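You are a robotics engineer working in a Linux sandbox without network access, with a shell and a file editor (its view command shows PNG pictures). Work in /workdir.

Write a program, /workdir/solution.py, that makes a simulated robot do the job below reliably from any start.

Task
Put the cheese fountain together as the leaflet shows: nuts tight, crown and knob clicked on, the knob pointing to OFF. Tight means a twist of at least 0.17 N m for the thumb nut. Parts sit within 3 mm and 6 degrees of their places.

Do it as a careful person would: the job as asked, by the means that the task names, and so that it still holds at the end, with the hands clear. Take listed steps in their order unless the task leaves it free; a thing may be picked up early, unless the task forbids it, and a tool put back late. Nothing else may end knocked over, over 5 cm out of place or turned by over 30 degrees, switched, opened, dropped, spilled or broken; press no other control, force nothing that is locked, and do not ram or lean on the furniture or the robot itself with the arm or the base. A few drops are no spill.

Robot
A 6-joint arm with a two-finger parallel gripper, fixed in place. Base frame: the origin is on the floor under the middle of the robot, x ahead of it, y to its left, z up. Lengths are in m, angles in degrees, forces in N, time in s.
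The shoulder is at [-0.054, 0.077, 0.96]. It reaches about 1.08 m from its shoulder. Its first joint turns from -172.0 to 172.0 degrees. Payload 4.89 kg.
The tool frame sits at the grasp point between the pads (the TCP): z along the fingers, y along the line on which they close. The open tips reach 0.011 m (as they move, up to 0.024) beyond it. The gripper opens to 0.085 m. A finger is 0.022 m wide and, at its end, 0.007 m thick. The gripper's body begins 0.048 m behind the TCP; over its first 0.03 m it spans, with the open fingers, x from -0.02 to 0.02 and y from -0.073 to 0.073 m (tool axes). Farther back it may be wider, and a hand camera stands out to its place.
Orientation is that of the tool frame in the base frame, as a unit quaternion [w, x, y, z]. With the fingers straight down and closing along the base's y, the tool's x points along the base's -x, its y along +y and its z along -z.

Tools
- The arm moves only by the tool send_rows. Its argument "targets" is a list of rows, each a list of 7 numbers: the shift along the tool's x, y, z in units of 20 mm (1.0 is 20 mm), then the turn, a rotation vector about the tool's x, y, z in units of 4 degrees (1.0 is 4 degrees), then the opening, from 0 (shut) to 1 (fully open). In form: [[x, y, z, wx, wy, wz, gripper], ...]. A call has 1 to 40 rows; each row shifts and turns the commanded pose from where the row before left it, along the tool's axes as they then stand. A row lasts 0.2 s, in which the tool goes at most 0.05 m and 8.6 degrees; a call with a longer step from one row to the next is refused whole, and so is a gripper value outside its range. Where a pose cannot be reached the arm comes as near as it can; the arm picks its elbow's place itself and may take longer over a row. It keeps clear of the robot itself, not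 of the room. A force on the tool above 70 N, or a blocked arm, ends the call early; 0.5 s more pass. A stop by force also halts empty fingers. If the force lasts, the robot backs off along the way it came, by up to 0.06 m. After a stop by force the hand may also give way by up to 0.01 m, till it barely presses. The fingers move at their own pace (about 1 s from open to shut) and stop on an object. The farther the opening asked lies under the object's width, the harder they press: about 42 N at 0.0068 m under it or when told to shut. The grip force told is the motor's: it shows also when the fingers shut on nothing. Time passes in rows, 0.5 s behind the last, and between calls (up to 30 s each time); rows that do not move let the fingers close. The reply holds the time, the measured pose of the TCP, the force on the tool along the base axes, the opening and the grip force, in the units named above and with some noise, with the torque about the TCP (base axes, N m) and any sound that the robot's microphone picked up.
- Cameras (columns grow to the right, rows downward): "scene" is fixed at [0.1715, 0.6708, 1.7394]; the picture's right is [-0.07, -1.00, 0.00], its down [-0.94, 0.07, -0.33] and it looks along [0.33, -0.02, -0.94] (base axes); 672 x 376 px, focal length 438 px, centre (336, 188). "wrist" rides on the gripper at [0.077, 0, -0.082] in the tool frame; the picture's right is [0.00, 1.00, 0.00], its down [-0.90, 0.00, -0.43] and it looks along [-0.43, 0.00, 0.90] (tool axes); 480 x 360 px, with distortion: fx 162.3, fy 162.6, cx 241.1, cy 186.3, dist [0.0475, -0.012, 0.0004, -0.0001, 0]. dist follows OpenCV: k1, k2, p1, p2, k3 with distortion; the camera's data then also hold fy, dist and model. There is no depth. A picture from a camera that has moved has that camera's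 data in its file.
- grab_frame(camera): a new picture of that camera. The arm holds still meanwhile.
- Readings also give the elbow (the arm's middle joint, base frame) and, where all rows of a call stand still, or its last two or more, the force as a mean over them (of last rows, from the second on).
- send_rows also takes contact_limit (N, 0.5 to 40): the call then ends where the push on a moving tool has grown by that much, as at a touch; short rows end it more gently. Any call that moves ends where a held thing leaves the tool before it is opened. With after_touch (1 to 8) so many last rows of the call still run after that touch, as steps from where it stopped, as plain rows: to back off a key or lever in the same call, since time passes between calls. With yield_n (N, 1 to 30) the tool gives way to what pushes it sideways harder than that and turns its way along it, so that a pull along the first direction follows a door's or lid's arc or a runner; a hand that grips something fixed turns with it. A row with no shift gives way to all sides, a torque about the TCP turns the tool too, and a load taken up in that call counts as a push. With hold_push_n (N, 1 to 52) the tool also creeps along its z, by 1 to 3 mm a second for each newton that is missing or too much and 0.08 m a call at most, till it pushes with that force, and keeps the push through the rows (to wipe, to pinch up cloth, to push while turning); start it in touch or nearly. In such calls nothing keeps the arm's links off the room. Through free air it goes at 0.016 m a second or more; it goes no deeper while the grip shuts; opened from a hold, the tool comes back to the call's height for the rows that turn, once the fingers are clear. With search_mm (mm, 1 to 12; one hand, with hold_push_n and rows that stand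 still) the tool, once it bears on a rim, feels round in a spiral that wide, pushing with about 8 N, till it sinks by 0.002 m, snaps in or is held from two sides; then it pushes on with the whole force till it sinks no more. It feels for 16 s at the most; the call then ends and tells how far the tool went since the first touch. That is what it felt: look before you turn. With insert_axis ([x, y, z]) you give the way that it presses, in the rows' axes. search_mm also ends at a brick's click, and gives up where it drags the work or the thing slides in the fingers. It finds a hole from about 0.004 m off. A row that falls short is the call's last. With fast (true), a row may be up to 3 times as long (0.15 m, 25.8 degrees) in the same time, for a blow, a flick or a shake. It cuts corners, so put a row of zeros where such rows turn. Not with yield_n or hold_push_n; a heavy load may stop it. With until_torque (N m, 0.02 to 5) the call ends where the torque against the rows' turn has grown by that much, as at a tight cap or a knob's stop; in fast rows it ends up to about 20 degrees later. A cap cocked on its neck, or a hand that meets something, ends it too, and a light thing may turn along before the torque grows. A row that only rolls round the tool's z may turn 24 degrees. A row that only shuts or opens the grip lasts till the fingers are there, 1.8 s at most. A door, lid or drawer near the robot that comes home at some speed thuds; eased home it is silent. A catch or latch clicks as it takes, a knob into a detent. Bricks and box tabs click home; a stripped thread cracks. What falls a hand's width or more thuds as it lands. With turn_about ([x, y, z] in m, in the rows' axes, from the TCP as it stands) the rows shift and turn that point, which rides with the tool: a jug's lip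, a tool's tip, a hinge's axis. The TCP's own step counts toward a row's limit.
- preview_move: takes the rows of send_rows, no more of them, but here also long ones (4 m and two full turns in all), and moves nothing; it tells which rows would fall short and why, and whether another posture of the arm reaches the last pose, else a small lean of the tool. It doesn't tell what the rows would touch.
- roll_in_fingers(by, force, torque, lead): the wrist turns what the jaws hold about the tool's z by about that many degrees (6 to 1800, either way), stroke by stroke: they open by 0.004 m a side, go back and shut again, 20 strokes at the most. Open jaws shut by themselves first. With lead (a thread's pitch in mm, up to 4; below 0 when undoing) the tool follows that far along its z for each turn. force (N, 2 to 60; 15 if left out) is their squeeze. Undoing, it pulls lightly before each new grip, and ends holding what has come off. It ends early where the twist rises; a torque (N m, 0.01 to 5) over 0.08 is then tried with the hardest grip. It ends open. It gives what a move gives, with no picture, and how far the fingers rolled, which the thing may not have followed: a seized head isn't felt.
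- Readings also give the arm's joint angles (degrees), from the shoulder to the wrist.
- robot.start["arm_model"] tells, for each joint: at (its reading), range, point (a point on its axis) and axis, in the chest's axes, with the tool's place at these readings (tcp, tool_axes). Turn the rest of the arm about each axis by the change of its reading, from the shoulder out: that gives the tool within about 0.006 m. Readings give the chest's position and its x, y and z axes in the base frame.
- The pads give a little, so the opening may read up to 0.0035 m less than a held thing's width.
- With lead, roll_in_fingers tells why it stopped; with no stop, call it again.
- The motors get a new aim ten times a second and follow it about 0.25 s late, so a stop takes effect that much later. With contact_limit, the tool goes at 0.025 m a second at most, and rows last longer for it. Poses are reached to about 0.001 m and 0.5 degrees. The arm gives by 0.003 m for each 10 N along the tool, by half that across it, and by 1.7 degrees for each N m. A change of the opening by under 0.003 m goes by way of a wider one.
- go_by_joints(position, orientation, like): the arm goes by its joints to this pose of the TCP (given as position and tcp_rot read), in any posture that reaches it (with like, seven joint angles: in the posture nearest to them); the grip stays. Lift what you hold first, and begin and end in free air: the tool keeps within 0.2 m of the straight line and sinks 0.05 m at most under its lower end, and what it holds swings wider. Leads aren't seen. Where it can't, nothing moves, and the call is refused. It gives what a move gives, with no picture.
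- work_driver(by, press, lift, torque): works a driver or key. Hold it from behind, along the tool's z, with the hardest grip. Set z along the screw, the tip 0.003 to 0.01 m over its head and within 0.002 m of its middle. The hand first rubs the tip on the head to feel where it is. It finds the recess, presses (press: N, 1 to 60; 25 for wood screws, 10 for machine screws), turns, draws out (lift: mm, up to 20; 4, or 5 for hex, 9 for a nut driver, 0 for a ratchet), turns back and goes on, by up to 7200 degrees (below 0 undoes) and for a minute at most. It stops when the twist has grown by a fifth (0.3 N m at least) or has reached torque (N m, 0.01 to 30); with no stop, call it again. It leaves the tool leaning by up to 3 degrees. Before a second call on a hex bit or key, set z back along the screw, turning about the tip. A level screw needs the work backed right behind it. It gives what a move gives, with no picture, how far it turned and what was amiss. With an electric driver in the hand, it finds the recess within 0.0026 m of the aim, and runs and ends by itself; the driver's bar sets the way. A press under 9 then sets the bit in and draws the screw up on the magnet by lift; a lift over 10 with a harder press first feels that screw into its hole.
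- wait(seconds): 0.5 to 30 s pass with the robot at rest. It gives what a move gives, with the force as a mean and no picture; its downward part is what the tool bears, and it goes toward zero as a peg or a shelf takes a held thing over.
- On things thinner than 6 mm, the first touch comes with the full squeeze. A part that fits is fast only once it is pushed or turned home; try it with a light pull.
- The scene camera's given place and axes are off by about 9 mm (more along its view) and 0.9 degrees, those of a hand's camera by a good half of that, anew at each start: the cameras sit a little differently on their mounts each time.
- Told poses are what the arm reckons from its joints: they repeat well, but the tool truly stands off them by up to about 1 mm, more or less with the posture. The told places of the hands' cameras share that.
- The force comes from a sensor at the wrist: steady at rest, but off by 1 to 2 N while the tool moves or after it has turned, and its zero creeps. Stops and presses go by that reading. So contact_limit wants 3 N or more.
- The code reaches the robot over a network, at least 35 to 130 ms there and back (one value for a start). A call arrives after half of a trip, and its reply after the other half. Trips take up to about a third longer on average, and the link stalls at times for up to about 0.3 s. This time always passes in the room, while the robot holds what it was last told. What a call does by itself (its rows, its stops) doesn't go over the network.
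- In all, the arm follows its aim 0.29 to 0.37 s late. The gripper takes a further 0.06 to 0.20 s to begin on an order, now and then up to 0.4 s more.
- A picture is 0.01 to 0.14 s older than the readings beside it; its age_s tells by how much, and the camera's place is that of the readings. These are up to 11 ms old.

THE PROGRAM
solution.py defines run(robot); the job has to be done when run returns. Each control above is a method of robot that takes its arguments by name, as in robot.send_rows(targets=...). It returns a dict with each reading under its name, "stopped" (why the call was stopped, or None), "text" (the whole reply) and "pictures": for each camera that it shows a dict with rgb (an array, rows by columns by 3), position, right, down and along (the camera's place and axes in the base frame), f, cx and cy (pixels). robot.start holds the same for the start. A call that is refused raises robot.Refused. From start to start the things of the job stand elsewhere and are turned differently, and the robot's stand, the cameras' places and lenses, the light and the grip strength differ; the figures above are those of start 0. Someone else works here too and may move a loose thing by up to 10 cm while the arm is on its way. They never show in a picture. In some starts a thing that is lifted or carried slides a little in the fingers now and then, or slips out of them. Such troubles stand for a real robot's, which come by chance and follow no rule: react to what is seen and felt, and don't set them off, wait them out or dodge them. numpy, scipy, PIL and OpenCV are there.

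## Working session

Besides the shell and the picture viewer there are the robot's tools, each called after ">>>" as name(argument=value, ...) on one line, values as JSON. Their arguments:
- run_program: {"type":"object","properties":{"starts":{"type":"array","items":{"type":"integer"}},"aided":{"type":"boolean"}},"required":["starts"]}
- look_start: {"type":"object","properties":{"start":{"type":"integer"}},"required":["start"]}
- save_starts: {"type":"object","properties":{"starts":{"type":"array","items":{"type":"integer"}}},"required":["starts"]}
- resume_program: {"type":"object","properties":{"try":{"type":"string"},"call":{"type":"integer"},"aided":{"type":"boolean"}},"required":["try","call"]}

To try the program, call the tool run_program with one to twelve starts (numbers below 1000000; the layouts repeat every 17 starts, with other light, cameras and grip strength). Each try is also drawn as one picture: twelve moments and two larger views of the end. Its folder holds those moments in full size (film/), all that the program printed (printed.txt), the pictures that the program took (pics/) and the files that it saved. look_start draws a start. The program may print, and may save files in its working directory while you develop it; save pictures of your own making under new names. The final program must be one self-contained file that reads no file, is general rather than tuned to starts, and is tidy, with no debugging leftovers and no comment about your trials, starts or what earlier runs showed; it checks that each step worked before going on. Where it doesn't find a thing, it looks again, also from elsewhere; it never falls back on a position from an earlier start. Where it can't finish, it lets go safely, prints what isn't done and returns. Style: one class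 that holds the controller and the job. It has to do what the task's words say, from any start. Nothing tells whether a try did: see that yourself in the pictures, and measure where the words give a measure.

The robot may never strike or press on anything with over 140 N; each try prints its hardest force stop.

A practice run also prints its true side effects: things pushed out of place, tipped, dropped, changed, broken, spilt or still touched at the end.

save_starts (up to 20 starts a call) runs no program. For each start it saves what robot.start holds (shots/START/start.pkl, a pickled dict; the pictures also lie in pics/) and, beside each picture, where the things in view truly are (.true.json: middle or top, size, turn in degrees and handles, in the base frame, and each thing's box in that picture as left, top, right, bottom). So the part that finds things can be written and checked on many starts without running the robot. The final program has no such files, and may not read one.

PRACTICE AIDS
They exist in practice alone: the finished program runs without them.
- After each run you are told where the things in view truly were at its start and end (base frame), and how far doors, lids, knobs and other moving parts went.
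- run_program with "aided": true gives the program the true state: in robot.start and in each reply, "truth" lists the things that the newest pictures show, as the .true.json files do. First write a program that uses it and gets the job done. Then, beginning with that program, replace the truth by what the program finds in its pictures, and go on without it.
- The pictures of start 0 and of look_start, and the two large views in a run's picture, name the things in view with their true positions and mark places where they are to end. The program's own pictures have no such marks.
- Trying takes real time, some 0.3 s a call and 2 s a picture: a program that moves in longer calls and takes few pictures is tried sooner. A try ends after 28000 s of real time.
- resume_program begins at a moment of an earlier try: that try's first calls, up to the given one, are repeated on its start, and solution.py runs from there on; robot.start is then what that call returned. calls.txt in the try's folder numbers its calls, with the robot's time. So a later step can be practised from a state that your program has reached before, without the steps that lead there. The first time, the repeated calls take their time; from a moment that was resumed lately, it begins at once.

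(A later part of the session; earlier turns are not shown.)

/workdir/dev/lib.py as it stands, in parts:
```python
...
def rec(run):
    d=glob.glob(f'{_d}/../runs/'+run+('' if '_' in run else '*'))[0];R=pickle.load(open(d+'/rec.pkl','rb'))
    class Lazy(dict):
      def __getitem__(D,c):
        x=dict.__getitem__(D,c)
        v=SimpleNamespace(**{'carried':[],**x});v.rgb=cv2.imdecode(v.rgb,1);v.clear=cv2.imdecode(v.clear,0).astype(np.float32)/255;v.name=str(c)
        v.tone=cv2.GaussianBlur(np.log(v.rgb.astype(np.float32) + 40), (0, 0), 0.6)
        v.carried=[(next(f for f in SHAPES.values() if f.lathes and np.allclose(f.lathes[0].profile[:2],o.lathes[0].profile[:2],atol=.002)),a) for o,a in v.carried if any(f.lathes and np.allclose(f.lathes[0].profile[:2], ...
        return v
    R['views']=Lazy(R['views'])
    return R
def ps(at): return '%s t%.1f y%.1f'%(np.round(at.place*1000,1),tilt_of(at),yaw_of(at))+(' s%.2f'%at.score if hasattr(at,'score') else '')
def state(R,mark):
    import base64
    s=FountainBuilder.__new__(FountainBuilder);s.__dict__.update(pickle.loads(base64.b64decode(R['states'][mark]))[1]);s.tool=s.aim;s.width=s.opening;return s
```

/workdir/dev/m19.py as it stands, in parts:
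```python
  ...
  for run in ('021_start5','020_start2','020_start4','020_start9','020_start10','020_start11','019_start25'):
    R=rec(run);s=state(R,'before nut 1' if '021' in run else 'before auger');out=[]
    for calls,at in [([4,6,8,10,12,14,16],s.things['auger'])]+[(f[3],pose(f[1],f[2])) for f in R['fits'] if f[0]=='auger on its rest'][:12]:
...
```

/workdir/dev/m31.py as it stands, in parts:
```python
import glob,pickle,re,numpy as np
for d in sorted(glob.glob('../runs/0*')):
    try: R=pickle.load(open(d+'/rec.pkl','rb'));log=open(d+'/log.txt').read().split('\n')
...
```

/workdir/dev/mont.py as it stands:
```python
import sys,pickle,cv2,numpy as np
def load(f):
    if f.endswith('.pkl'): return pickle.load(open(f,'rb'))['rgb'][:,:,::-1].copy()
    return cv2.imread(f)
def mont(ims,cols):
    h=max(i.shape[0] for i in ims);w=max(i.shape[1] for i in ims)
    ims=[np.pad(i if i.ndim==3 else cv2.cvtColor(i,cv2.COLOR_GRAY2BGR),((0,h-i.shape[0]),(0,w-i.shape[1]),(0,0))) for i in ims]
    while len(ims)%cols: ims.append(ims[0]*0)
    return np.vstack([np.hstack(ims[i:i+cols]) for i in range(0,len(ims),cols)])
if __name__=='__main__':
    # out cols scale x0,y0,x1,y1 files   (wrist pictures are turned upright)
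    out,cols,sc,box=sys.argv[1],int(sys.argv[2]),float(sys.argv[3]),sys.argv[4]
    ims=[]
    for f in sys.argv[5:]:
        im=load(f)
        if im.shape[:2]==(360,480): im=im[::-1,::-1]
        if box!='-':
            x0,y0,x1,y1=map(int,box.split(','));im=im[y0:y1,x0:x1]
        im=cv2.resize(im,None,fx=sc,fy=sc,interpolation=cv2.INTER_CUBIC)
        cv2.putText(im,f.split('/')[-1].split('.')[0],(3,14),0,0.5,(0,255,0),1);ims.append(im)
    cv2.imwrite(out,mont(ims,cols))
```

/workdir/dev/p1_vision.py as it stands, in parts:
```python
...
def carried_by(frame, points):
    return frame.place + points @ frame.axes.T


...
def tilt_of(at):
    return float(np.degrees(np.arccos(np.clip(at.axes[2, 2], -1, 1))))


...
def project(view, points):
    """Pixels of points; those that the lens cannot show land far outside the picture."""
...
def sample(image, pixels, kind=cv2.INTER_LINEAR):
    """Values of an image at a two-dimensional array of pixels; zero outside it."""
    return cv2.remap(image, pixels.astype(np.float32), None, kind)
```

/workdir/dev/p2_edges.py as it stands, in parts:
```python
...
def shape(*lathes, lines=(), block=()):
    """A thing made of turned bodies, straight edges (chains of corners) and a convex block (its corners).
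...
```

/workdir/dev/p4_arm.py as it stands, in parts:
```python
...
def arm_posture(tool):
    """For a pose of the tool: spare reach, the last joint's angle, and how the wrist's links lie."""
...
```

>>> run_program(starts=[5,1,12,9,3,15], aided=true)

```text
start 5: the program ran to its end; ended at 1847 s after 722 calls; force stops 0; side effects: none; picture: runs/024_start5/film.png
truly, at the start (base frame, m): fountain base middle [0.43, 0.64, 0.789], turned -44.0 degrees; auger middle [0.641, 0.481, 0.839], turned -46.0 degrees; fountain tower middle [0.775, 0.631, 0.824], turned 70.0 degrees; large fountain tier middle [0.331, 0.835, 0.758], turned -45.0 degrees; medium fountain tier middle [0.135, 0.677, 0.756], turned 43.0 degrees; small fountain tier middle [0.245, 0.605, 0.755], turned -45.0 degrees; auger bearing middle [0.558, 0.411, 0.757], turned 126.0 degrees; thumb nut middle [0.364, 0.444, 0.751], turned -11.0 degrees; thumb nut middle [0.611, 0.578, 0.751], turned 146.0 degrees; fountain crown middle [0.522, 0.502, 0.753], turned -27.0 degrees; heat knob middle [0.472, 0.3, 0.749], turned -40.0 degrees; mini oven timer dial middle [-0.061, 0.899, 1.03], turned to 0.0 degrees (shut 0.0, open 270.0); mini oven temperature dial middle [-0.061, 0.899, 1.166], turned to 0.0 degrees (shut 0.0, open 270.0)
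truly, at the end (base frame, m): fountain base middle [0.428, 0.64, 0.789], turned -44.0 degrees; fountain tower middle [0.445, 0.659, 0.894], turned 136.0 degrees; large fountain tier middle [0.445, 0.659, 0.868], turned -18.0 degrees; medium fountain tier middle [0.445, 0.659, 0.909], turned 6.0 degrees; small fountain tier middle [0.445, 0.659, 0.944], turned -88.0 degrees; auger bearing middle [0.446, 0.659, 0.99], turned 143.0 degrees; fountain crown middle [0.445, 0.659, 0.981], turned -25.0 degrees; heat knob middle [0.353, 0.563, 0.789], turned -44.0 degrees; fountain leaflet middle [0.557, 0.874, 0.873], turned -45.0 degrees; auger rest middle [0.641, 0.481, 0.754], turned -46.0 degrees
truly, parts that move: mini oven timer dial turns from 0 (shut) to 270 (open) degrees: 0 at the start, 0 to 0 on the way, 0 at the end; mini oven temperature dial turns from 0 (shut) to 270 (open) degrees: 0 at the start, 0 to 0 on the way, 0 at the end
medium tier: it slipped out of the fingers
small tier: it slipped out of the fingers
crown: it slipped out of the fingers
bearing: it slipped out of the fingers
bearing: it is nowhere to be seen
bearing: it is nowhere to be seen
bearing: it is nowhere to be seen
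knob: it slipped out of the fingers
The fountain is together.

start 1: the program ran to its end; ended at 1426 s after 576 calls; force stops 0; side effects: none; picture: runs/024_start1/film.png
truly, at the start (base frame, m): fountain base middle [0.465, 0.67, 0.789], turned -45.0 degrees; auger middle [0.676, 0.517, 0.839], turned -76.0 degrees; fountain tower middle [0.747, 0.656, 0.824], turned 21.0 degrees; large fountain tier middle [0.361, 0.852, 0.758], turned -133.0 degrees; medium fountain tier middle [0.199, 0.75, 0.756], turned -63.0 degrees; small fountain tier middle [0.275, 0.631, 0.755], turned -50.0 degrees; auger bearing middle [0.607, 0.434, 0.757], turned 99.0 degrees; thumb nut middle [0.513, 0.396, 0.751], turned -112.0 degrees; thumb nut middle [0.383, 0.481, 0.751], turned -3.0 degrees; fountain crown middle [0.545, 0.508, 0.753], turned -41.0 degrees; heat knob middle [0.339, 0.561, 0.749], turned -136.0 degrees
truly, at the end (base frame, m): fountain base middle [0.464, 0.67, 0.789], turned -44.0 degrees; fountain tower middle [0.482, 0.688, 0.894], turned -44.0 degrees; large fountain tier middle [0.482, 0.688, 0.869], turned -99.0 degrees; medium fountain tier middle [0.482, 0.688, 0.909], turned -61.0 degrees; small fountain tier middle [0.482, 0.688, 0.944], turned -74.0 degrees; auger bearing middle [0.482, 0.688, 0.99], turned 135.0 degrees; fountain crown middle [0.482, 0.688, 0.981], turned -34.0 degrees; heat knob middle [0.389, 0.593, 0.789], turned -44.0 degrees; auger rest middle [0.676, 0.517, 0.754], turned -76.0 degrees
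truly, parts that move: mini oven timer dial turns from 0 (shut) to 270 (open) degrees: 0 at the start, 0 to 0 on the way, 0 at the end; mini oven temperature dial turns from 0 (shut) to 270 (open) degrees: 0 at the start, 0 to 0 on the way, 0 at the end
medium tier: it slipped out of the fingers
small tier: it slipped out of the fingers
crown: it slipped out of the fingers
bearing: it slipped out of the fingers
knob: it slipped out of the fingers
The fountain is together.

start 12: the program ran to its end; ended at 1350 s after 486 calls; force stops 0; side effects: none; picture: runs/024_start12/film.png
truly, at the start (base frame, m): fountain base middle [0.525, 0.623, 0.789], turned -49.0 degrees; auger middle [0.693, 0.392, 0.839], turned -69.0 degrees; fountain tower middle [0.814, 0.555, 0.824], turned -36.0 degrees; large fountain tier middle [0.431, 0.824, 0.758], turned 137.0 degrees; medium fountain tier middle [0.281, 0.711, 0.756], turned 105.0 degrees; small fountain tier middle [0.348, 0.558, 0.755], turned -53.0 degrees; auger bearing middle [0.728, 0.49, 0.757], turned 162.0 degrees; thumb nut middle [0.561, 0.359, 0.751], turned -7.0 degrees; thumb nut middle [0.658, 0.46, 0.751], turned -134.0 degrees; fountain crown middle [0.625, 0.321, 0.753], turned 110.0 degrees; heat knob middle [0.557, 0.443, 0.749], turned -140.0 degrees
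truly, at the end (base frame, m): fountain base middle [0.523, 0.622, 0.789], turned -48.0 degrees; auger middle [0.542, 0.64, 0.9], turned -48.0 degrees; fountain tower middle [0.541, 0.64, 0.894], turned -48.0 degrees; large fountain tier middle [0.424, 0.853, 0.758], turned 146.0 degrees; medium fountain tier middle [0.281, 0.711, 0.756], turned 105.0 degrees; small fountain tier middle [0.348, 0.558, 0.755], turned -53.0 degrees; auger bearing middle [0.728, 0.49, 0.757], turned 162.0 degrees; thumb nut middle [0.504, 0.68, 0.824], turned -20.0 degrees; thumb nut middle [0.579, 0.598, 0.824], turned -132.0 degrees; fountain crown middle [0.625, 0.321, 0.753], turned 110.0 degrees; heat knob middle [0.557, 0.443, 0.749], turned -140.0 degrees; auger rest middle [0.693, 0.392, 0.754], turned -69.0 degrees
nut 2: it slipped out of the fingers
large tier: it slipped out of the fingers
large tier: the hand met something near it
large tier: the hand met something near it
large tier: the hand met something near it
large tier: the hand met something near it
Not done: large tier, medium tier, small tier, crown, bearing, knob

start 9: the program ran to its end; ended at 2018 s after 742 calls; force stops 0; side effects: none; picture: runs/024_start9/film.png
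truly, at the start (base frame, m): fountain base middle [0.465, 0.67, 0.789], turned -45.0 degrees; auger middle [0.665, 0.483, 0.839], turned -48.0 degrees; fountain tower middle [0.694, 0.619, 0.824], turned -79.0 degrees; large fountain tier middle [0.378, 0.887, 0.758], turned -55.0 degrees; medium fountain tier middle [0.222, 0.759, 0.756], turned -52.0 degrees; small fountain tier middle [0.267, 0.631, 0.755], turned -44.0 degrees; auger bearing middle [0.539, 0.363, 0.757], turned 5.0 degrees; thumb nut middle [0.296, 0.549, 0.751], turned -93.0 degrees; thumb nut middle [0.395, 0.475, 0.751], turned 22.0 degrees; fountain crown middle [0.578, 0.559, 0.753], turned -43.0 degrees; heat knob middle [0.536, 0.488, 0.749], turned -100.0 degrees; hot dip cup middle [0.6, 0.31, 0.774], turned 5.0 degrees; mild dip cup middle [0.665, 0.367, 0.774], turned 105.0 degrees; tasting spoon middle [0.704, 0.237, 0.793], turned -45.0 degrees; tasting spoon middle [0.731, 0.21, 0.793], turned -45.0 degrees
truly, at the end (base frame, m): fountain base middle [0.463, 0.67, 0.789], turned -44.0 degrees; fountain tower middle [0.481, 0.688, 0.894], turned -44.0 degrees; large fountain tier middle [0.481, 0.688, 0.869], turned -21.0 degrees; medium fountain tier middle [0.481, 0.688, 0.908], turned -72.0 degrees; small fountain tier middle [0.481, 0.688, 0.944], turned -66.0 degrees; auger bearing middle [0.48, 0.688, 0.99], turned 27.0 degrees; fountain crown middle [0.481, 0.688, 0.981], turned -40.0 degrees; heat knob middle [0.536, 0.488, 0.749], turned -100.0 degrees; auger rest middle [0.665, 0.483, 0.754], turned -48.0 degrees
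truly, parts that move: mini oven timer dial turns from 0 (shut) to 270 (open) degrees: 0 at the start, 0 to 0 on the way, 0 at the end
auger: it slipped out of the fingers
tower: it slipped out of the fingers
small tier: it slipped out of the fingers
crown: it slipped out of the fingers
bearing: it slipped out of the fingers
bearing: it is nowhere to be seen
bearing: it is nowhere to be seen
bearing: it is nowhere to be seen
bearing: it is nowhere to be seen
Not done: bearing, knob

start 3: the program ran to its end; ended at 1704 s after 659 calls; force stops 0; side effects: none; picture: runs/024_start3/film.png
truly, at the start (base frame, m): fountain base middle [0.465, 0.741, 0.789], turned -45.0 degrees; auger middle [0.648, 0.671, 0.839], turned -71.0 degrees; fountain tower middle [0.783, 0.756, 0.824], turned -145.0 degrees; large fountain tier middle [0.369, 0.939, 0.758], turned -45.0 degrees; medium fountain tier middle [0.224, 0.852, 0.756], turned -65.0 degrees; small fountain tier middle [0.285, 0.701, 0.755], turned -46.0 degrees; auger bearing middle [0.476, 0.523, 0.757], turned 81.0 degrees; thumb nut middle [0.622, 0.498, 0.751], turned 57.0 degrees; thumb nut middle [0.335, 0.582, 0.751], turned -83.0 degrees; fountain crown middle [0.59, 0.601, 0.753], turned -48.0 degrees; heat knob middle [0.556, 0.489, 0.749], turned 14.0 degrees
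truly, at the end (base frame, m): fountain base middle [0.464, 0.741, 0.789], turned -44.0 degrees; fountain tower middle [0.481, 0.758, 0.894], turned 136.0 degrees; large fountain tier middle [0.481, 0.758, 0.869], turned -11.0 degrees; medium fountain tier middle [0.481, 0.759, 0.909], turned -88.0 degrees; small fountain tier middle [0.481, 0.758, 0.944], turned -30.0 degrees; auger bearing middle [0.481, 0.759, 0.99], turned 78.0 degrees; fountain crown middle [0.481, 0.758, 0.981], turned -32.0 degrees; heat knob middle [0.556, 0.489, 0.749], turned 14.0 degrees; auger rest middle [0.648, 0.671, 0.754], turned -71.0 degrees; fountain leaflet middle [0.608, 0.959, 0.873], turned -46.0 degrees
truly, parts that move: mini oven timer dial turns from 0 (shut) to 270 (open) degrees: 0 at the start, 0 to 0 on the way, 0 at the end
medium tier: it slipped out of the fingers
small tier: it slipped out of the fingers
crown: it slipped out of the fingers
bearing: it slipped out of the fingers
bearing: it is nowhere to be seen
bearing: it is nowhere to be seen
bearing: it is nowhere to be seen
bearing: it is nowhere to be seen
Not done: bearing, knob

start 15: the program ran to its end; ended at 1315 s after 508 calls; force stops 0; side effects: none; picture: runs/024_start15/film.png
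truly, at the start (base frame, m): fountain base middle [0.465, 0.67, 0.789], turned -45.0 degrees; auger middle [0.562, 0.527, 0.839], turned -42.0 degrees; fountain tower middle [0.708, 0.575, 0.824], turned -49.0 degrees; large fountain tier middle [0.363, 0.866, 0.758], turned -55.0 degrees; medium fountain tier middle [0.206, 0.757, 0.756], turned 50.0 degrees; small fountain tier middle [0.277, 0.607, 0.755], turned -48.0 degrees; auger bearing middle [0.734, 0.681, 0.757], turned -175.0 degrees; thumb nut middle [0.381, 0.484, 0.751], turned -131.0 degrees; thumb nut middle [0.485, 0.407, 0.751], turned -160.0 degrees; fountain crown middle [0.608, 0.43, 0.753], turned -140.0 degrees; heat knob middle [0.522, 0.47, 0.749], turned -64.0 degrees; hot dip cup middle [0.6, 0.31, 0.774], turned 5.0 degrees
truly, at the end (base frame, m): fountain base middle [0.462, 0.668, 0.789], turned -41.0 degrees; auger middle [0.478, 0.687, 0.9], turned -14.0 degrees; fountain tower middle [0.477, 0.687, 0.894], turned -42.0 degrees; large fountain tier middle [0.477, 0.688, 0.869], turned -24.0 degrees; medium fountain tier middle [0.477, 0.687, 0.909], turned 32.0 degrees; small fountain tier middle [0.328, 0.682, 0.755], turned -45.0 degrees; auger bearing middle [0.734, 0.681, 0.757], turned -175.0 degrees; fountain crown middle [0.608, 0.43, 0.753], turned -140.0 degrees; heat knob middle [0.522, 0.47, 0.749], turned -64.0 degrees; auger rest middle [0.562, 0.527, 0.754], turned -42.0 degrees
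truly, parts that move: mini oven timer dial turns from 0 (shut) to 270 (open) degrees: 0 at the start, 0 to 0 on the way, 0 at the end
auger: it slipped out of the fingers
tower: it slipped out of the fingers
small tier: it is not where it was
small tier: there is no free way for the hand
small tier: there is no free way for the hand
small tier: there is no free way for the hand
small tier: there is no free way for the hand
Not done: small tier, crown, bearing, knob
```

```bash
cd /workdir/dev; ./L 024_start15 'before small' | grep -vE 'fit |look_round' | head -50 | cut -c1-170
```

```text
== MARK before small tier 352
#353 936s set_opening<travel 1 [472.5 680.4 977.3] F [0.26,-0.2,-0.39] T [0.06,0.0,0.02] w58.8 g0 
#354 940s travel<pick 19 [276.5 603.7 823.8] F [0.7,-0.7,-0.2] T [0.1,0.07,0.08] w58.8 g0 
ERROR small tier it is not where it was
 TRUE fountain base [0.462,0.668,0.789] yaw -41.0 tilt 0 [0.74,0.838]
 TRUE small fountain tier [0.326,0.682,0.755] yaw -46.0 tilt 0 [0.74,0.77]
== MARK error357 357
#358 942s set_opening<stand_back 1 [276.5 603.7 823.8] F [0.34,-0.84,-0.04] T [0.09,0.04,0.06] w66.8 g0 
#359 945s slide<stand_back 9 {'cl': 15} [276.1 603.4 873.9] F [0.0,-0.2,-0.7] T [0.06,-0.04,-0.01] w66.8 g0 
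#374 999s travel<look_closely 19 [315.3 690.5 880.5] F [6.0,-8.0,-2.5] T [0.93,0.87,0.09] w84.8 g0 
#376 1003s travel<look_closely 18 [321.3 666.5 880.6] F [0.8,-1.9,-0.4] T [0.27,0.14,0.03] w84.8 g0 
#378 1007s travel<look_closely 17 [341.4 677. 940.6] F [-1.1,0.2,1.4] T [0.05,-0.19,-0.01] w84.8 g0 
LOOKS small tier True [375,377,379] [325.9 681. 740.6] t[0. 0.] y0.0 s0.58 0
STRAY small tier ('[325.9 681. 740.6] t[0. 0.] y0.0 s0.58',0,array([326.,681.,756.]))
 TRUE fountain base [0.462,0.668,0.789] yaw -41.0 tilt 0 [0.74,0.838]
 TRUE small fountain tier [0.326,0.682,0.755] yaw -46.0 tilt 0 [0.74,0.77]
#380 1011s set_opening<travel 1 [341.2 678.2 940.6] F [-1.13,0.25,1.07] T [0.05,-0.16,0.0] w58.8 g0 
#381 1018s travel<pick 28 [323.2 679. 824.5] F [1.6,-1.3,-0.7] T [0.15,0.14,0.17] w58.8 g0 
#383 1020s slide<pick 8 {'cl': 4} [323.5 678.2 784.1] F [-0.1,0.2,0.2] T [-0.02,-0.01,-0.01] w58.8 g0 
#385 1023s set_opening<pick 2 [323.5 678.1 784.3] F [0.09,0.2,0.11] T [-0.03,0.04,0.0] w44.4 g31 
#386 1026s slide<pick 8 {'cl': 10} [323.6 678.7 824.3] F [-0.3,-0.4,-0.8] T [0.07,-0.06,-0.03] w44.4 g31 
ERROR small tier there is no free way for the hand
 TRUE fountain base [0.462,0.668,0.789] yaw -41.0 tilt 0 [0.74,0.838]
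 TRUE small fountain tier [0.327,0.681,0.795] yaw -46.0 tilt 0 [0.78,0.81]
== MARK error389 389
#391 1028s travel<put_down 2 [322.9 679.1 823.7] F [-0.2,0.0,-0.3] T [-0.01,0.01,-0.06] w44.4 g31 
#393 1031s slide<put_down 7 {'cl': 5} [322.9 679.3 789.7] F [-0.1,0.1,-0.7] T [0.01,-0.04,0.02] w44.4 g31 
#394 1032s sink<put_down 8 {'cl': 4} [322.9 679.1 784.2] F [0.3,-0.2,0.8] T [0.0,0.01,0.04] w44.4 g31 row 6: CONTACT 
LETGO small tier [-124.2 85.1 -189.2]
#395 1034s set_opening<let_go 1 [322.9 679.2 784.3] F [0.44,-0.29,0.1] T [0.05,0.06,0.04] w58.5 g0 
#396 1036s slide<let_go 7 [324. 679.2 824.7] F [-0.1,-0.2,-0.5] T [0.05,-0.05,0.0] w58.5 g0 
#411 1091s travel<look_closely 19 [315.8 690.7 879.8] F [4.8,-6.6,-1.9] T [0.76,0.66,0.09] w85.2 g0 
#413 1095s travel<look_closely 18 [321. 667.2 879.8] F [-0.2,0.0,0.3] T [0.05,-0.04,-0.01] w85.2 g0 
#415 1100s travel<look_closely 17 [341.5 678.4 940.] F [-2.4,1.8,1.1] T [-0.14,-0.4,0.02] w85.2 g0 
LOOKS small tier True [412,414,416] [326.2 681.1 740.6] t[0. 0.] y0.0 s0.57 0
STRAY small tier ('[326.2 681.1 740.6] t[0. 0.] y0.0 s0.57',0,array([326.,681.,756.]))
 TRUE fountain base [0.462,0.668,0.789] yaw -41.0 tilt 0 [0.74,0.838]
 TRUE small fountain tier [0.326,0.682,0.755] yaw -45.0 tilt 0 [0.74,0.77]
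#417 1103s set_opening<travel 1 [341.5 678.4 940.] F [-2.7,2.28,1.23] T [-0.19,-0.41,0.02] w59.2 g0 
#418 1110s travel<pick 28 [323.3 678.8 824.4] F [0.3,0.1,0.0] T [0.01,0.04,0.01] w59.2 g0 
#420 1112s slide<pick 8 {'cl': 4} [324.3 678.8 784.5] F [-0.1,0.1,-0.1] T [-0.01,-0.06,-0.01] w59.2 g0 
#422 1115s set_opening<pick 2 [324.2 678.7 784.6] F [0.11,-0.04,0.01] T [0.01,-0.01,0.02] w44.4 g32 
#423 1117s slide<pick 8 {'cl': 10} [324.4 678.7 824.3] F [-0.3,0.0,-1.1] T [0.04,-0.07,-0.03] w44.4 g31 
ERROR small tier there is no free way for the hand
 TRUE fountain base [0.462,0.668,0.789] yaw -41.0 tilt 0 [0.74,0.838]
 TRUE small fountain tier [0.327,0.681,0.795] yaw -45.0 tilt 0 [0.78,0.81]
== MARK error426 426
#428 1120s travel<put_down 2 [324.5 679.8 824.6] F [0.0,-0.2,-1.1] T [0.04,-0.04,0.0] w44.4 g32 
#430 1122s slide<put_down 7 {'cl': 5} [324.5 679.7 790.2] F [-0.3,0.6,0.3] T [-0.1,0.03,-0.03] w44.4 g32 
#431 1124s sink<put_down 8 {'cl': 4} [324.4 679.8 784.8] F [0.5,-0.2,0.7] T [0.08,-0.02,0.0] w44.4 g31 row 6: CONTACT 
```

```bash
cd /workdir/dev; ./L 024_start12 | grep THING | grep -E 'leaf|base'; ./L 024_start12 'before large' | grep -vE 'fit |look_round|look_closely' | head -50 | cut -c1-190
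```

```text
THING base [543.2 638.9 741.6] t[-0. -0.] y41.2 s0.50
THING leaflet 1 [620.1 796.5 741.6] t[-0. -0.] y42.4 s0.68
THING leaflet 2 [1026.9 341.6 741.6] t[-0. -0.] y44.7 s0.67
== MARK before large tier 322
#323 900s travel<pick 16 [423.1 821.5 830.4] F [0.0,-3.9,1.7] T [0.24,0.15,0.39] w69.4 g0 
#325 903s slide<pick 8 {'cl': 4} [423.7 820.7 789.8] F [0.1,-0.1,-0.1] T [0.02,0.0,0.02] w69.4 g0 
#327 906s set_opening<pick 2 [423.6 820.8 790.] F [0.0,-0.21,0.22] T [0.06,0.01,0.03] w54.7 g44 
#328 909s slide<pick 8 {'cl': 10} [423.8 820.8 830.] F [-0.1,-0.2,-1.8] T [0.06,-0.11,0.0] w54.7 g44 
#330 914s travel<carry 17 [536.7 632.9 1055.8] F [0.7,-4.0,0.6] T [0.18,0.15,0.26] w54.7 g44 
== MARK drop large tier 330
TIPPED large tier
#331 915s set_opening<see_work 1 [536.6 632.9 1055.8] F [0.38,-4.09,1.29] T [0.21,0.12,0.25] w60.9 g0 {'heard': 'thud'}
#332 917s set_opening<see_work 1 [536.6 632.9 1055.8] F [0.2,-4.18,1.54] T [0.2,0.13,0.25] w0.0 g35 
ERROR large tier it slipped out of the fingers
 TRUE fountain base [0.523,0.622,0.789] yaw -48.0 tilt 0 [0.74,0.838]
 TRUE large fountain tier [0.541,0.641,0.899] yaw 169.0 tilt 10 [0.867,0.93]
== MARK error334 334
#335 919s set_opening<stand_back 1 [536.6 632.9 1055.8] F [0.14,-4.27,1.41] T [0.24,0.1,0.27] w8.2 g0 
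#336 922s slide<stand_back 9 {'cl': 15} [536.6 632.5 1105.9] F [-0.5,0.3,-0.8] T [0.05,-0.11,-0.07] w8.2 g0 
LOOKS large tier True [352,354,356] [542.2 644. 881.4] t[-3. -9.8] y42.8 s0.54 10
STRAY large tier ('[542.2 644. 881.4] t[-3. -9.8] y42.8 s0.54',10,array([541.,641.,900.]))
 TRUE fountain base [0.523,0.622,0.789] yaw -48.0 tilt 0 [0.74,0.838]
 TRUE large fountain tier [0.541,0.641,0.899] yaw 169.0 tilt 10 [0.867,0.93]
== MARK right356 356
RIGHT large tier tilt 10 w55 p28 least 0
#357 996s set_opening<travel 1 [553.9 634.5 1009.8] F [4.53,-6.11,2.08] T [0.72,0.58,-0.07] w69.4 g0 
#358 1000s travel<pick 20 [528.5 612.3 967.6] F [1.6,-1.0,0.9] T [0.06,0.22,0.13] w69.4 g0 
#360 1004s slide<pick 8 {'cl': 4} [536.9 631.4 929.1] F [0.0,-0.4,-0.5] T [0.07,-0.02,0.01] w69.4 g0 
#362 1005s slide<pick 2 [536. 630.2 928.1] F [0.2,0.2,0.0] T [-0.03,0.02,-0.01] w69.4 g0 
#363 1008s set_opening<pick 2 [536.3 630. 928.4] F [0.45,0.25,0.05] T [-0.09,0.03,-0.02] w54.7 g44 
#364 1010s slide<pick 8 {'cl': 10} [536.2 630.4 967.9] F [0.6,-0.1,-1.5] T [0.05,0.06,0.02] w54.7 g43 
#366 1016s travel<put_down 20 [418.2 848.8 834.3] F [0.7,2.9,-1.7] T [-0.3,0.12,-0.07] w54.7 g44 
#368 1019s slide<put_down 7 {'cl': 5} [418.4 848.5 800.3] F [-0.4,0.0,-0.8] T [-0.04,-0.04,-0.03] w54.7 g44 
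#369 1021s sink<put_down 8 {'cl': 4} [418.4 848.7 789.8] F [-0.5,0.2,0.1] T [0.0,-0.11,0.0] w54.7 g43 row 8: CONTACT 
LETGO large tier [42. 240.3 -110.5]
#370 1022s set_opening<let_go 1 [418.4 848.8 789.8] F [0.0,0.18,-0.2] T [0.02,-0.01,0.01] w68.7 g0 
#371 1025s slide<let_go 8 [407. 839.9 832.1] F [0.2,-0.5,-0.7] T [0.1,0.0,0.01] w68.7 g0 
#372 1026s set_opening<stand_back 1 [407. 839.9 832.] F [-0.02,-0.08,-0.72] T [0.02,-0.06,-0.02] w76.8 g0 
#373 1029s slide<stand_back 9 {'cl': 15} [407.1 840. 882.5] F [0.1,0.0,-0.7] T [0.01,0.0,0.0] w76.8 g0 
LOOKS large tier True [389,391,393] [423.4 853. 741.3] t[-0. -0.] y0.0 s0.54 0
STRAY large tier ('[423.4 853. 741.3] t[-0. -0.] y0.0 s0.54',0,array([423.,853.,760.]))
 TRUE fountain base [0.523,0.622,0.789] yaw -48.0 tilt 0 [0.74,0.838]
 TRUE large fountain tier [0.424,0.853,0.758] yaw 146.0 tilt 0 [0.74,0.777]
#394 1097s set_opening<travel 1 [422. 813.1 870.7] F [2.27,-8.9,3.45] T [1.06,0.23,-0.15] w68.7 g0 
#395 1103s travel<pick 26 [421.2 844.8 832.2] F [4.6,-17.3,2.0] T [0.87,0.33,1.32] w69.4 g1 
#397 1104s slide<pick 8 {'cl': 4} [420.9 845.9 831.2] F [0.6,-0.3,-0.3] T [0.03,0.01,0.03] w68.7 g1 row 3: CONTACT 
ERROR large tier the hand met something near it
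 TRUE fountain base [0.523,0.622,0.789] yaw -48.0 tilt 0 [0.74,0.838]
 TRUE large fountain tier [0.424,0.853,0.758] yaw 146.0 tilt 0 [0.74,0.777]
== MARK error399 399
#400 1106s set_opening<stand_back 1 [421.7 845.5 831.1] F [2.03,-0.61,-0.43] T [0.0,0.06,0.03] w76.8 g0 
#401 1109s slide<stand_back 9 {'cl': 15} [421.1 845.8 881.] F [0.3,-0.3,-0.2] T [0.03,0.02,0.02] w76.8 g0 
LOOKS large tier True [417,419,421] [423.5 852.9 741.5] t[-0. -0.] y0.0 s0.55 0
```

```bash
cd /workdir/dev; ./L 024_start12 'MARK error399' | grep -E 'pick' | cut -c1-190; python3 - <<'EOF'
from lib import *
R=rec('024_start12');print(R['text'][395]);print(R['text'][397])
s=state(R,'error399');print(ps(s.aim),180-tilt_of(s.aim),vars(arm_posture(s.aim)))
ims=[R['views'][c].rgb for c in (398,399)]
cv2.imwrite('/tmp/a.png',np.hstack([cv2.resize(i,(int(i.shape[1]*560/i.shape[0]),560)) for i in ims])[...,::-1])
EOF
```

```text
#423 1183s travel<pick 26 [421. 845.2 833.] F [7.8,-18.1,3.4] T [0.96,0.69,1.53] w69.4 g2 
#425 1184s slide<pick 8 {'cl': 4} [420.6 845.8 832.9] F [0.2,0.0,-0.1] T [0.02,0.0,-0.02] w68.7 g0 row 3: CONTACT 
#451 1261s travel<pick 26 [420.9 844.7 832.5] F [6.1,-18.2,2.3] T [0.92,0.53,1.57] w69.4 g1 
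#453 1263s slide<pick 8 {'cl': 4} [420.1 845.4 831.5] F [-0.2,-0.4,-0.4] T [0.07,-0.07,0.01] w68.7 g0 row 3: CONTACT 
#479 1341s travel<pick 26 [420.4 844.9 832.6] F [7.4,-19.0,2.4] T [0.97,0.62,1.62] w69.4 g2 
#481 1343s slide<pick 8 {'cl': 4} [420.3 845.5 832.4] F [0.3,0.1,0.2] T [-0.03,0.04,-0.03] w68.7 g0 row 3: CONTACT 
t: 1102.9
position: [0.4212, 0.8448, 0.8322]
tcp_rot: [0.381, -0.246, 0.882, 0.126]
force: [4.6, -17.3, 2.0]
wrist_torque: [0.87, 0.33, 1.32]
grip_width: 0.0694
grasp_force: 1.1
joint angles: [64.1, 62.1, 0.0, 64.2, 169.4, 111.8, 24.2]
elbow: [0.2181, 0.341, 1.1591]
joints allow a turn about the tool's z of: [150.0, -200.0]
chest position: [0.0003, -0.0005, 0.9601]
chest axes: [[1.0, 0.0, -0.0002], [0.0, 1.0, 0.0005], [0.0002, -0.0005, 1.0]]
t: 1104.3
position: [0.4209, 0.8459, 0.8312]
tcp_rot: [0.378, -0.245, 0.883, 0.133]
force: [0.6, -0.3, -0.3]
wrist_torque: [0.03, 0.01, 0.03]
grip_width: 0.0687
grasp_force: 0.8
joint angles: [63.9, 62.0, 0.0, 64.5, 169.9, 110.9, 24.4]
elbow: [0.219, 0.34, 1.16]
joints allow a turn about the tool's z of: [150.0, -200.0]
chest position: [0.0002, -0.0001, 0.9601]
chest axes: [[1.0, 0.0001, 0.0], [-0.0001, 1.0, 0.0], [0.0, 0.0, 1.0]]
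stopped in row 3: the force on the tool changed by as much as was asked; the commanded pose now lies on the row's line, as far along as the tool got
[417.4 849.5 830.3] t133.0 y30.0 46.98218889072072 {'spare': np.float64(0.11486875933599405), 'span': array([ 0.29,  0.64, -0.03]), 'left': array([-0.91,  0.42,  0.  ]), 'link': array([0.32, 0.68, 0.66]), 'roll': np.float64(25.703746463175857)}
```

View /tmp/a.png

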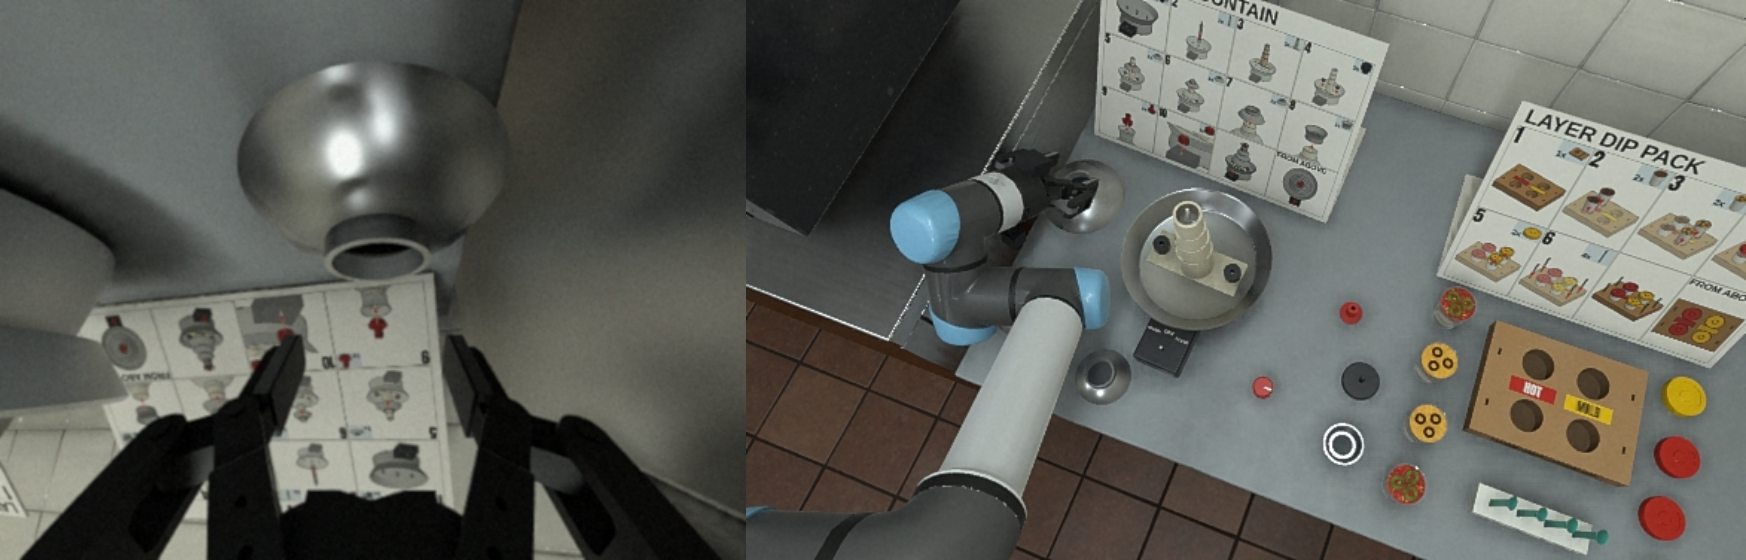

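```bash
cd /workdir/dev; ls -d ../runs/005* | wc -l; ls ../shots | head -30 | tr '\n' ' '; cat mont.py; cat > m32.py <<'EOF'
from lib import *
import re
ims=[];seen=set()
for d in sorted(glob.glob('../runs/0*'),reverse=True):
    n=int(d.split('start')[1]);
    if n%17 in seen or not os.path.exists(d+'/rec.pkl'): continue
    R=rec(d[8:])
    if 'before auger' not in R['states']: continue
    s=state(R,'before auger');seen.add(n%17)
    cs=[c for c in sorted(R['views']) if c<22][1:8];v=R['views'][cs[6]]
    A,Lf=np.meshgrid(np.arange(0.32,-0.3,-0.002),np.arange(0.46,0.1,-0.002),indexing='ij')
    P=carried_by(s.room,np.dstack([A,Lf,0*A]));im=sample(v.rgb,project(v,P));im=(255*(im[:,:,::-1]/255)**0.7).astype(np.uint8).copy()
    for l in(0.3,0.335): x=int((0.46-l)/0.002);im[::6,x]=(0,255,0)
    cv2.putText(im,str(n%17),(2,14),0,0.5,(0,255,255),1);ims.append((n%17,im))
ims=[i for _,i in sorted(ims,key=lambda x:x[0])];print(sorted(seen))
while len(ims)%9: ims.append(ims[0]*0)
cv2.imwrite('/tmp/a.png',np.vstack([np.hstack(ims[i:i+9]) for i in range(0,len(ims),9)]))
EOF
OMP_NUM_THREADS=1 python3 m32.py
```

```text
8
0 1 10 11 12 13 14 15 16 2 3 4 5 6 7 8 9 import sys,pickle,cv2,numpy as np
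def load(f):
    if f.endswith('.pkl'): return pickle.load(open(f,'rb'))['rgb'][:,:,::-1].copy()
    return cv2.imread(f)
def mont(ims,cols):
    h=max(i.shape[0] for i in ims);w=max(i.shape[1] for i in ims)
    ims=[np.pad(i if i.ndim==3 else cv2.cvtColor(i,cv2.COLOR_GRAY2BGR),((0,h-i.shape[0]),(0,w-i.shape[1]),(0,0))) for i in ims]
    while len(ims)%cols: ims.append(ims[0]*0)
    return np.vstack([np.hstack(ims[i:i+cols]) for i in range(0,len(ims),cols)])
if __name__=='__main__':
    # out cols scale x0,y0,x1,y1 files   (wrist pictures are turned upright)
    out,cols,sc,box=sys.argv[1],int(sys.argv[2]),float(sys.argv[3]),sys.argv[4]
    ims=[]
    for f in sys.argv[5:]:
        im=load(f)
        if im.shape[:2]==(360,480): im=im[::-1,::-1]
        if box!='-':
            x0,y0,x1,y1=map(int,box.split(','));im=im[y0:y1,x0:x1]
        im=cv2.resize(im,None,fx=sc,fy=sc,interpolation=cv2.INTER_CUBIC)
        cv2.putText(im,f.split('/')[-1].split('.')[0],(3,14),0,0.5,(0,255,0),1);ims.append(im)
    cv2.imwrite(out,mont(ims,cols))
[1, 2, 3, 4, 5, 6, 7, 8, 9, 10, 11, 12, 13, 15]
```

View /tmp/a.png

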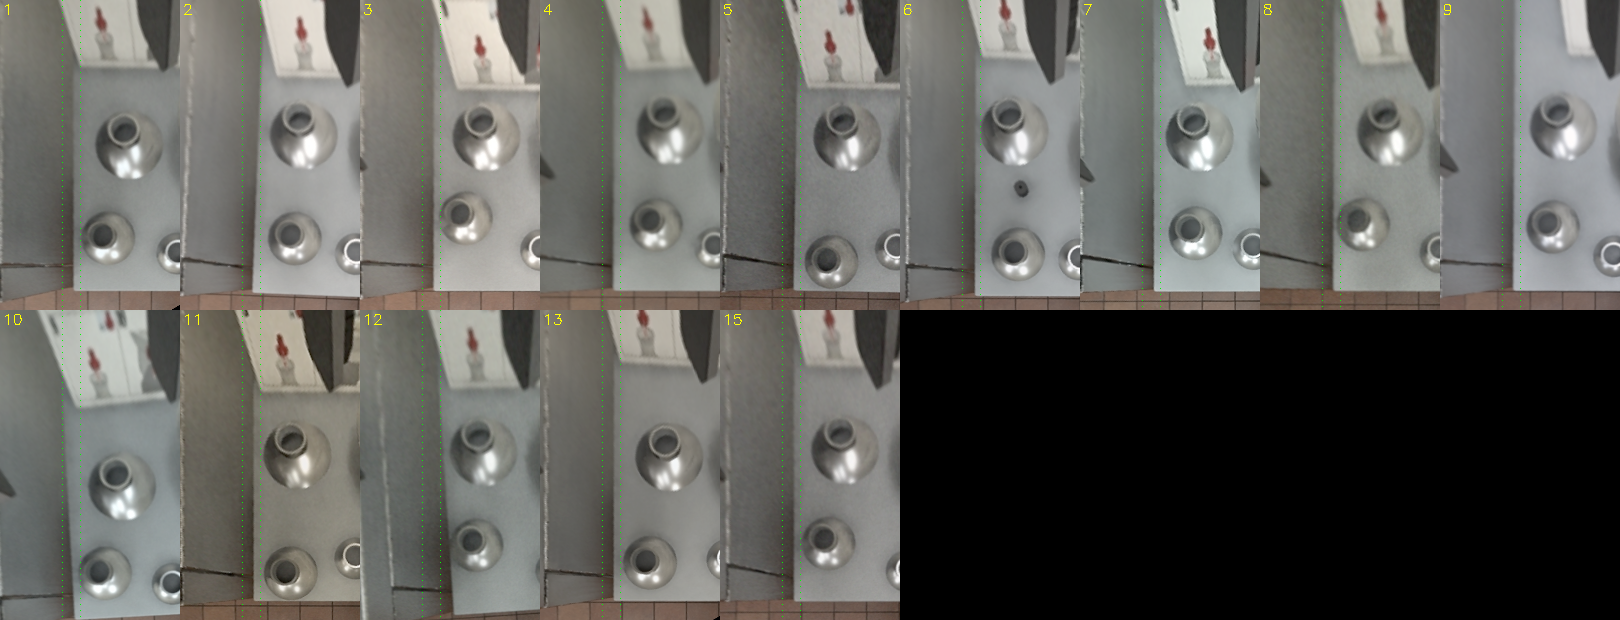

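```bash
cd /workdir/dev; for s in 9 3 5 1; do ./L 024_start$s 'TIPPED bearing' 'before knob' | grep -E 'LOOKS|STRAY|TRUE auger b' | cut -c1-120 | grep -E 'TRUE|STRAY|9[0-9][0-9]\.[0-9]*\]' | uniq | head -5; done; ./T 024 | grep -E '^--|TIPPED (small|crown|knob|medium)' | cut -c1-230 | sed 's/ERROR [a-z 12]*it slipped out of the fingers//'
```

```text
 TRUE auger bearing [0.48,0.688,0.99] yaw 27.0 tilt 0 [0.973,1.007]
STRAY bearing False
 TRUE auger bearing [0.48,0.688,0.99] yaw 27.0 tilt 0 [0.973,1.007]
STRAY bearing False
 TRUE auger bearing [0.48,0.688,0.99] yaw 27.0 tilt 0 [0.973,1.007]
 TRUE auger bearing [0.481,0.759,0.99] yaw 78.0 tilt 0 [0.973,1.007]
STRAY bearing False
 TRUE auger bearing [0.481,0.759,0.99] yaw 78.0 tilt 0 [0.973,1.007]
STRAY bearing False
 TRUE auger bearing [0.481,0.759,0.99] yaw 78.0 tilt 0 [0.973,1.007]
 TRUE auger bearing [0.446,0.659,0.99] yaw 146.0 tilt 0 [0.973,1.007]
STRAY bearing False
 TRUE auger bearing [0.446,0.659,0.99] yaw 146.0 tilt 0 [0.973,1.007]
STRAY bearing False
 TRUE auger bearing [0.446,0.659,0.99] yaw 146.0 tilt 0 [0.973,1.007]
 TRUE auger bearing [0.482,0.688,0.99] yaw 135.0 tilt 0 [0.973,1.007]
LOOKS bearing True [487,489,491] [480.5 688.7 972.1] t[0. 0.] y46.3 s0.48 0
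STRAY bearing ('[480.5 688.7 972.1] t[0. 0.] y46.3 s0.48',0,array([481.,689.,989.]))
 TRUE auger bearing [0.482,0.688,0.99] yaw 135.0 tilt 0 [0.973,1.007]
-- 024_start1
TIPPED medium tier||T[0.482,0.688,0.909] tilt 0 [0.892,0.925]|STRAY medium tier s0.49,0,[482.,689.,908.]
TIPPED small tier||T[0.482,0.688,0.944] tilt 0 [0.929,0.959]|STRAY small tier s0.44,0,[481.,689.,944.]
TIPPED crown||T[0.482,0.688,0.982] tilt 0 [0.969,0.995]|STRAY crown s0.49,0,[481.,689.,982.]|T[0.482,0.688,0.981] tilt 0 [0.968,0.994]
TIPPED knob||T[0.389,0.593,0.79] tilt 0|STRAY knob s0.59,0,[389.,593.,791.]|T[0.389,0.593,0.789] tilt 0
-- 024_start12
-- 024_start15
-- 024_start3
TIPPED medium tier||T[0.481,0.758,0.909] tilt 0 [0.892,0.925]|STRAY medium tier s0.46,0,[479.,759.,909.]|T[0.481,0.759,0.909] tilt 0 [0.892,0.925]
TIPPED small tier||T[0.48,0.758,0.944] tilt 0 [0.929,0.959]|STRAY small tier s0.48,0,[479.,759.,944.]|T[0.481,0.758,0.944] tilt 0 [0.929,0.959]
TIPPED crown||T[0.481,0.758,0.982] tilt 0 [0.969,0.995]|STRAY crown s0.45,0,[480.,759.,982.]|T[0.481,0.758,0.981] tilt 0 [0.968,0.994]
-- 024_start5
TIPPED medium tier||T[0.445,0.659,0.908] tilt 0 [0.892,0.925]|STRAY medium tier s0.44,0,[445.,659.,909.]|T[0.445,0.659,0.909] tilt 0 [0.892,0.925]
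TIPPED small tier||T[0.445,0.658,0.973] tilt 23 [0.937,1.008]|STRAY small tier s0.58,23,[445.,658.,973.]|RIGHT small tier tilt 23 w45 p18 least 0|STRAY small tier s0.65,0,[157.,702.,75
TIPPED crown||T[0.445,0.659,0.982] tilt 0 [0.969,0.995]|STRAY crown s0.50,0,[445.,659.,983.]|T[0.445,0.659,0.981] tilt 0 [0.968,0.994]
TIPPED knob||T[0.353,0.563,0.79] tilt 0|STRAY knob s0.62,0,[353.,563.,792.]|T[0.353,0.563,0.789] tilt 0
-- 024_start9
TIPPED small tier||T[0.481,0.688,0.973] tilt 22 [0.937,1.009]|STRAY small tier s0.57,22,[481.,687.,975.]|RIGHT small tier tilt 22 w45 p10 least 0|STRAY small tier s0.65,0,[248.,791.,75
TIPPED crown||T[0.476,0.685,0.985] tilt 22 [0.961,1.01]|STRAY crown s0.48,23,[476.,685.,987.]|RIGHT crown tilt 23 w57 p11 least 0|STRAY crown s0.55,0,[248.,791.,755.]|T[0.247,0.791,0.753] t
```

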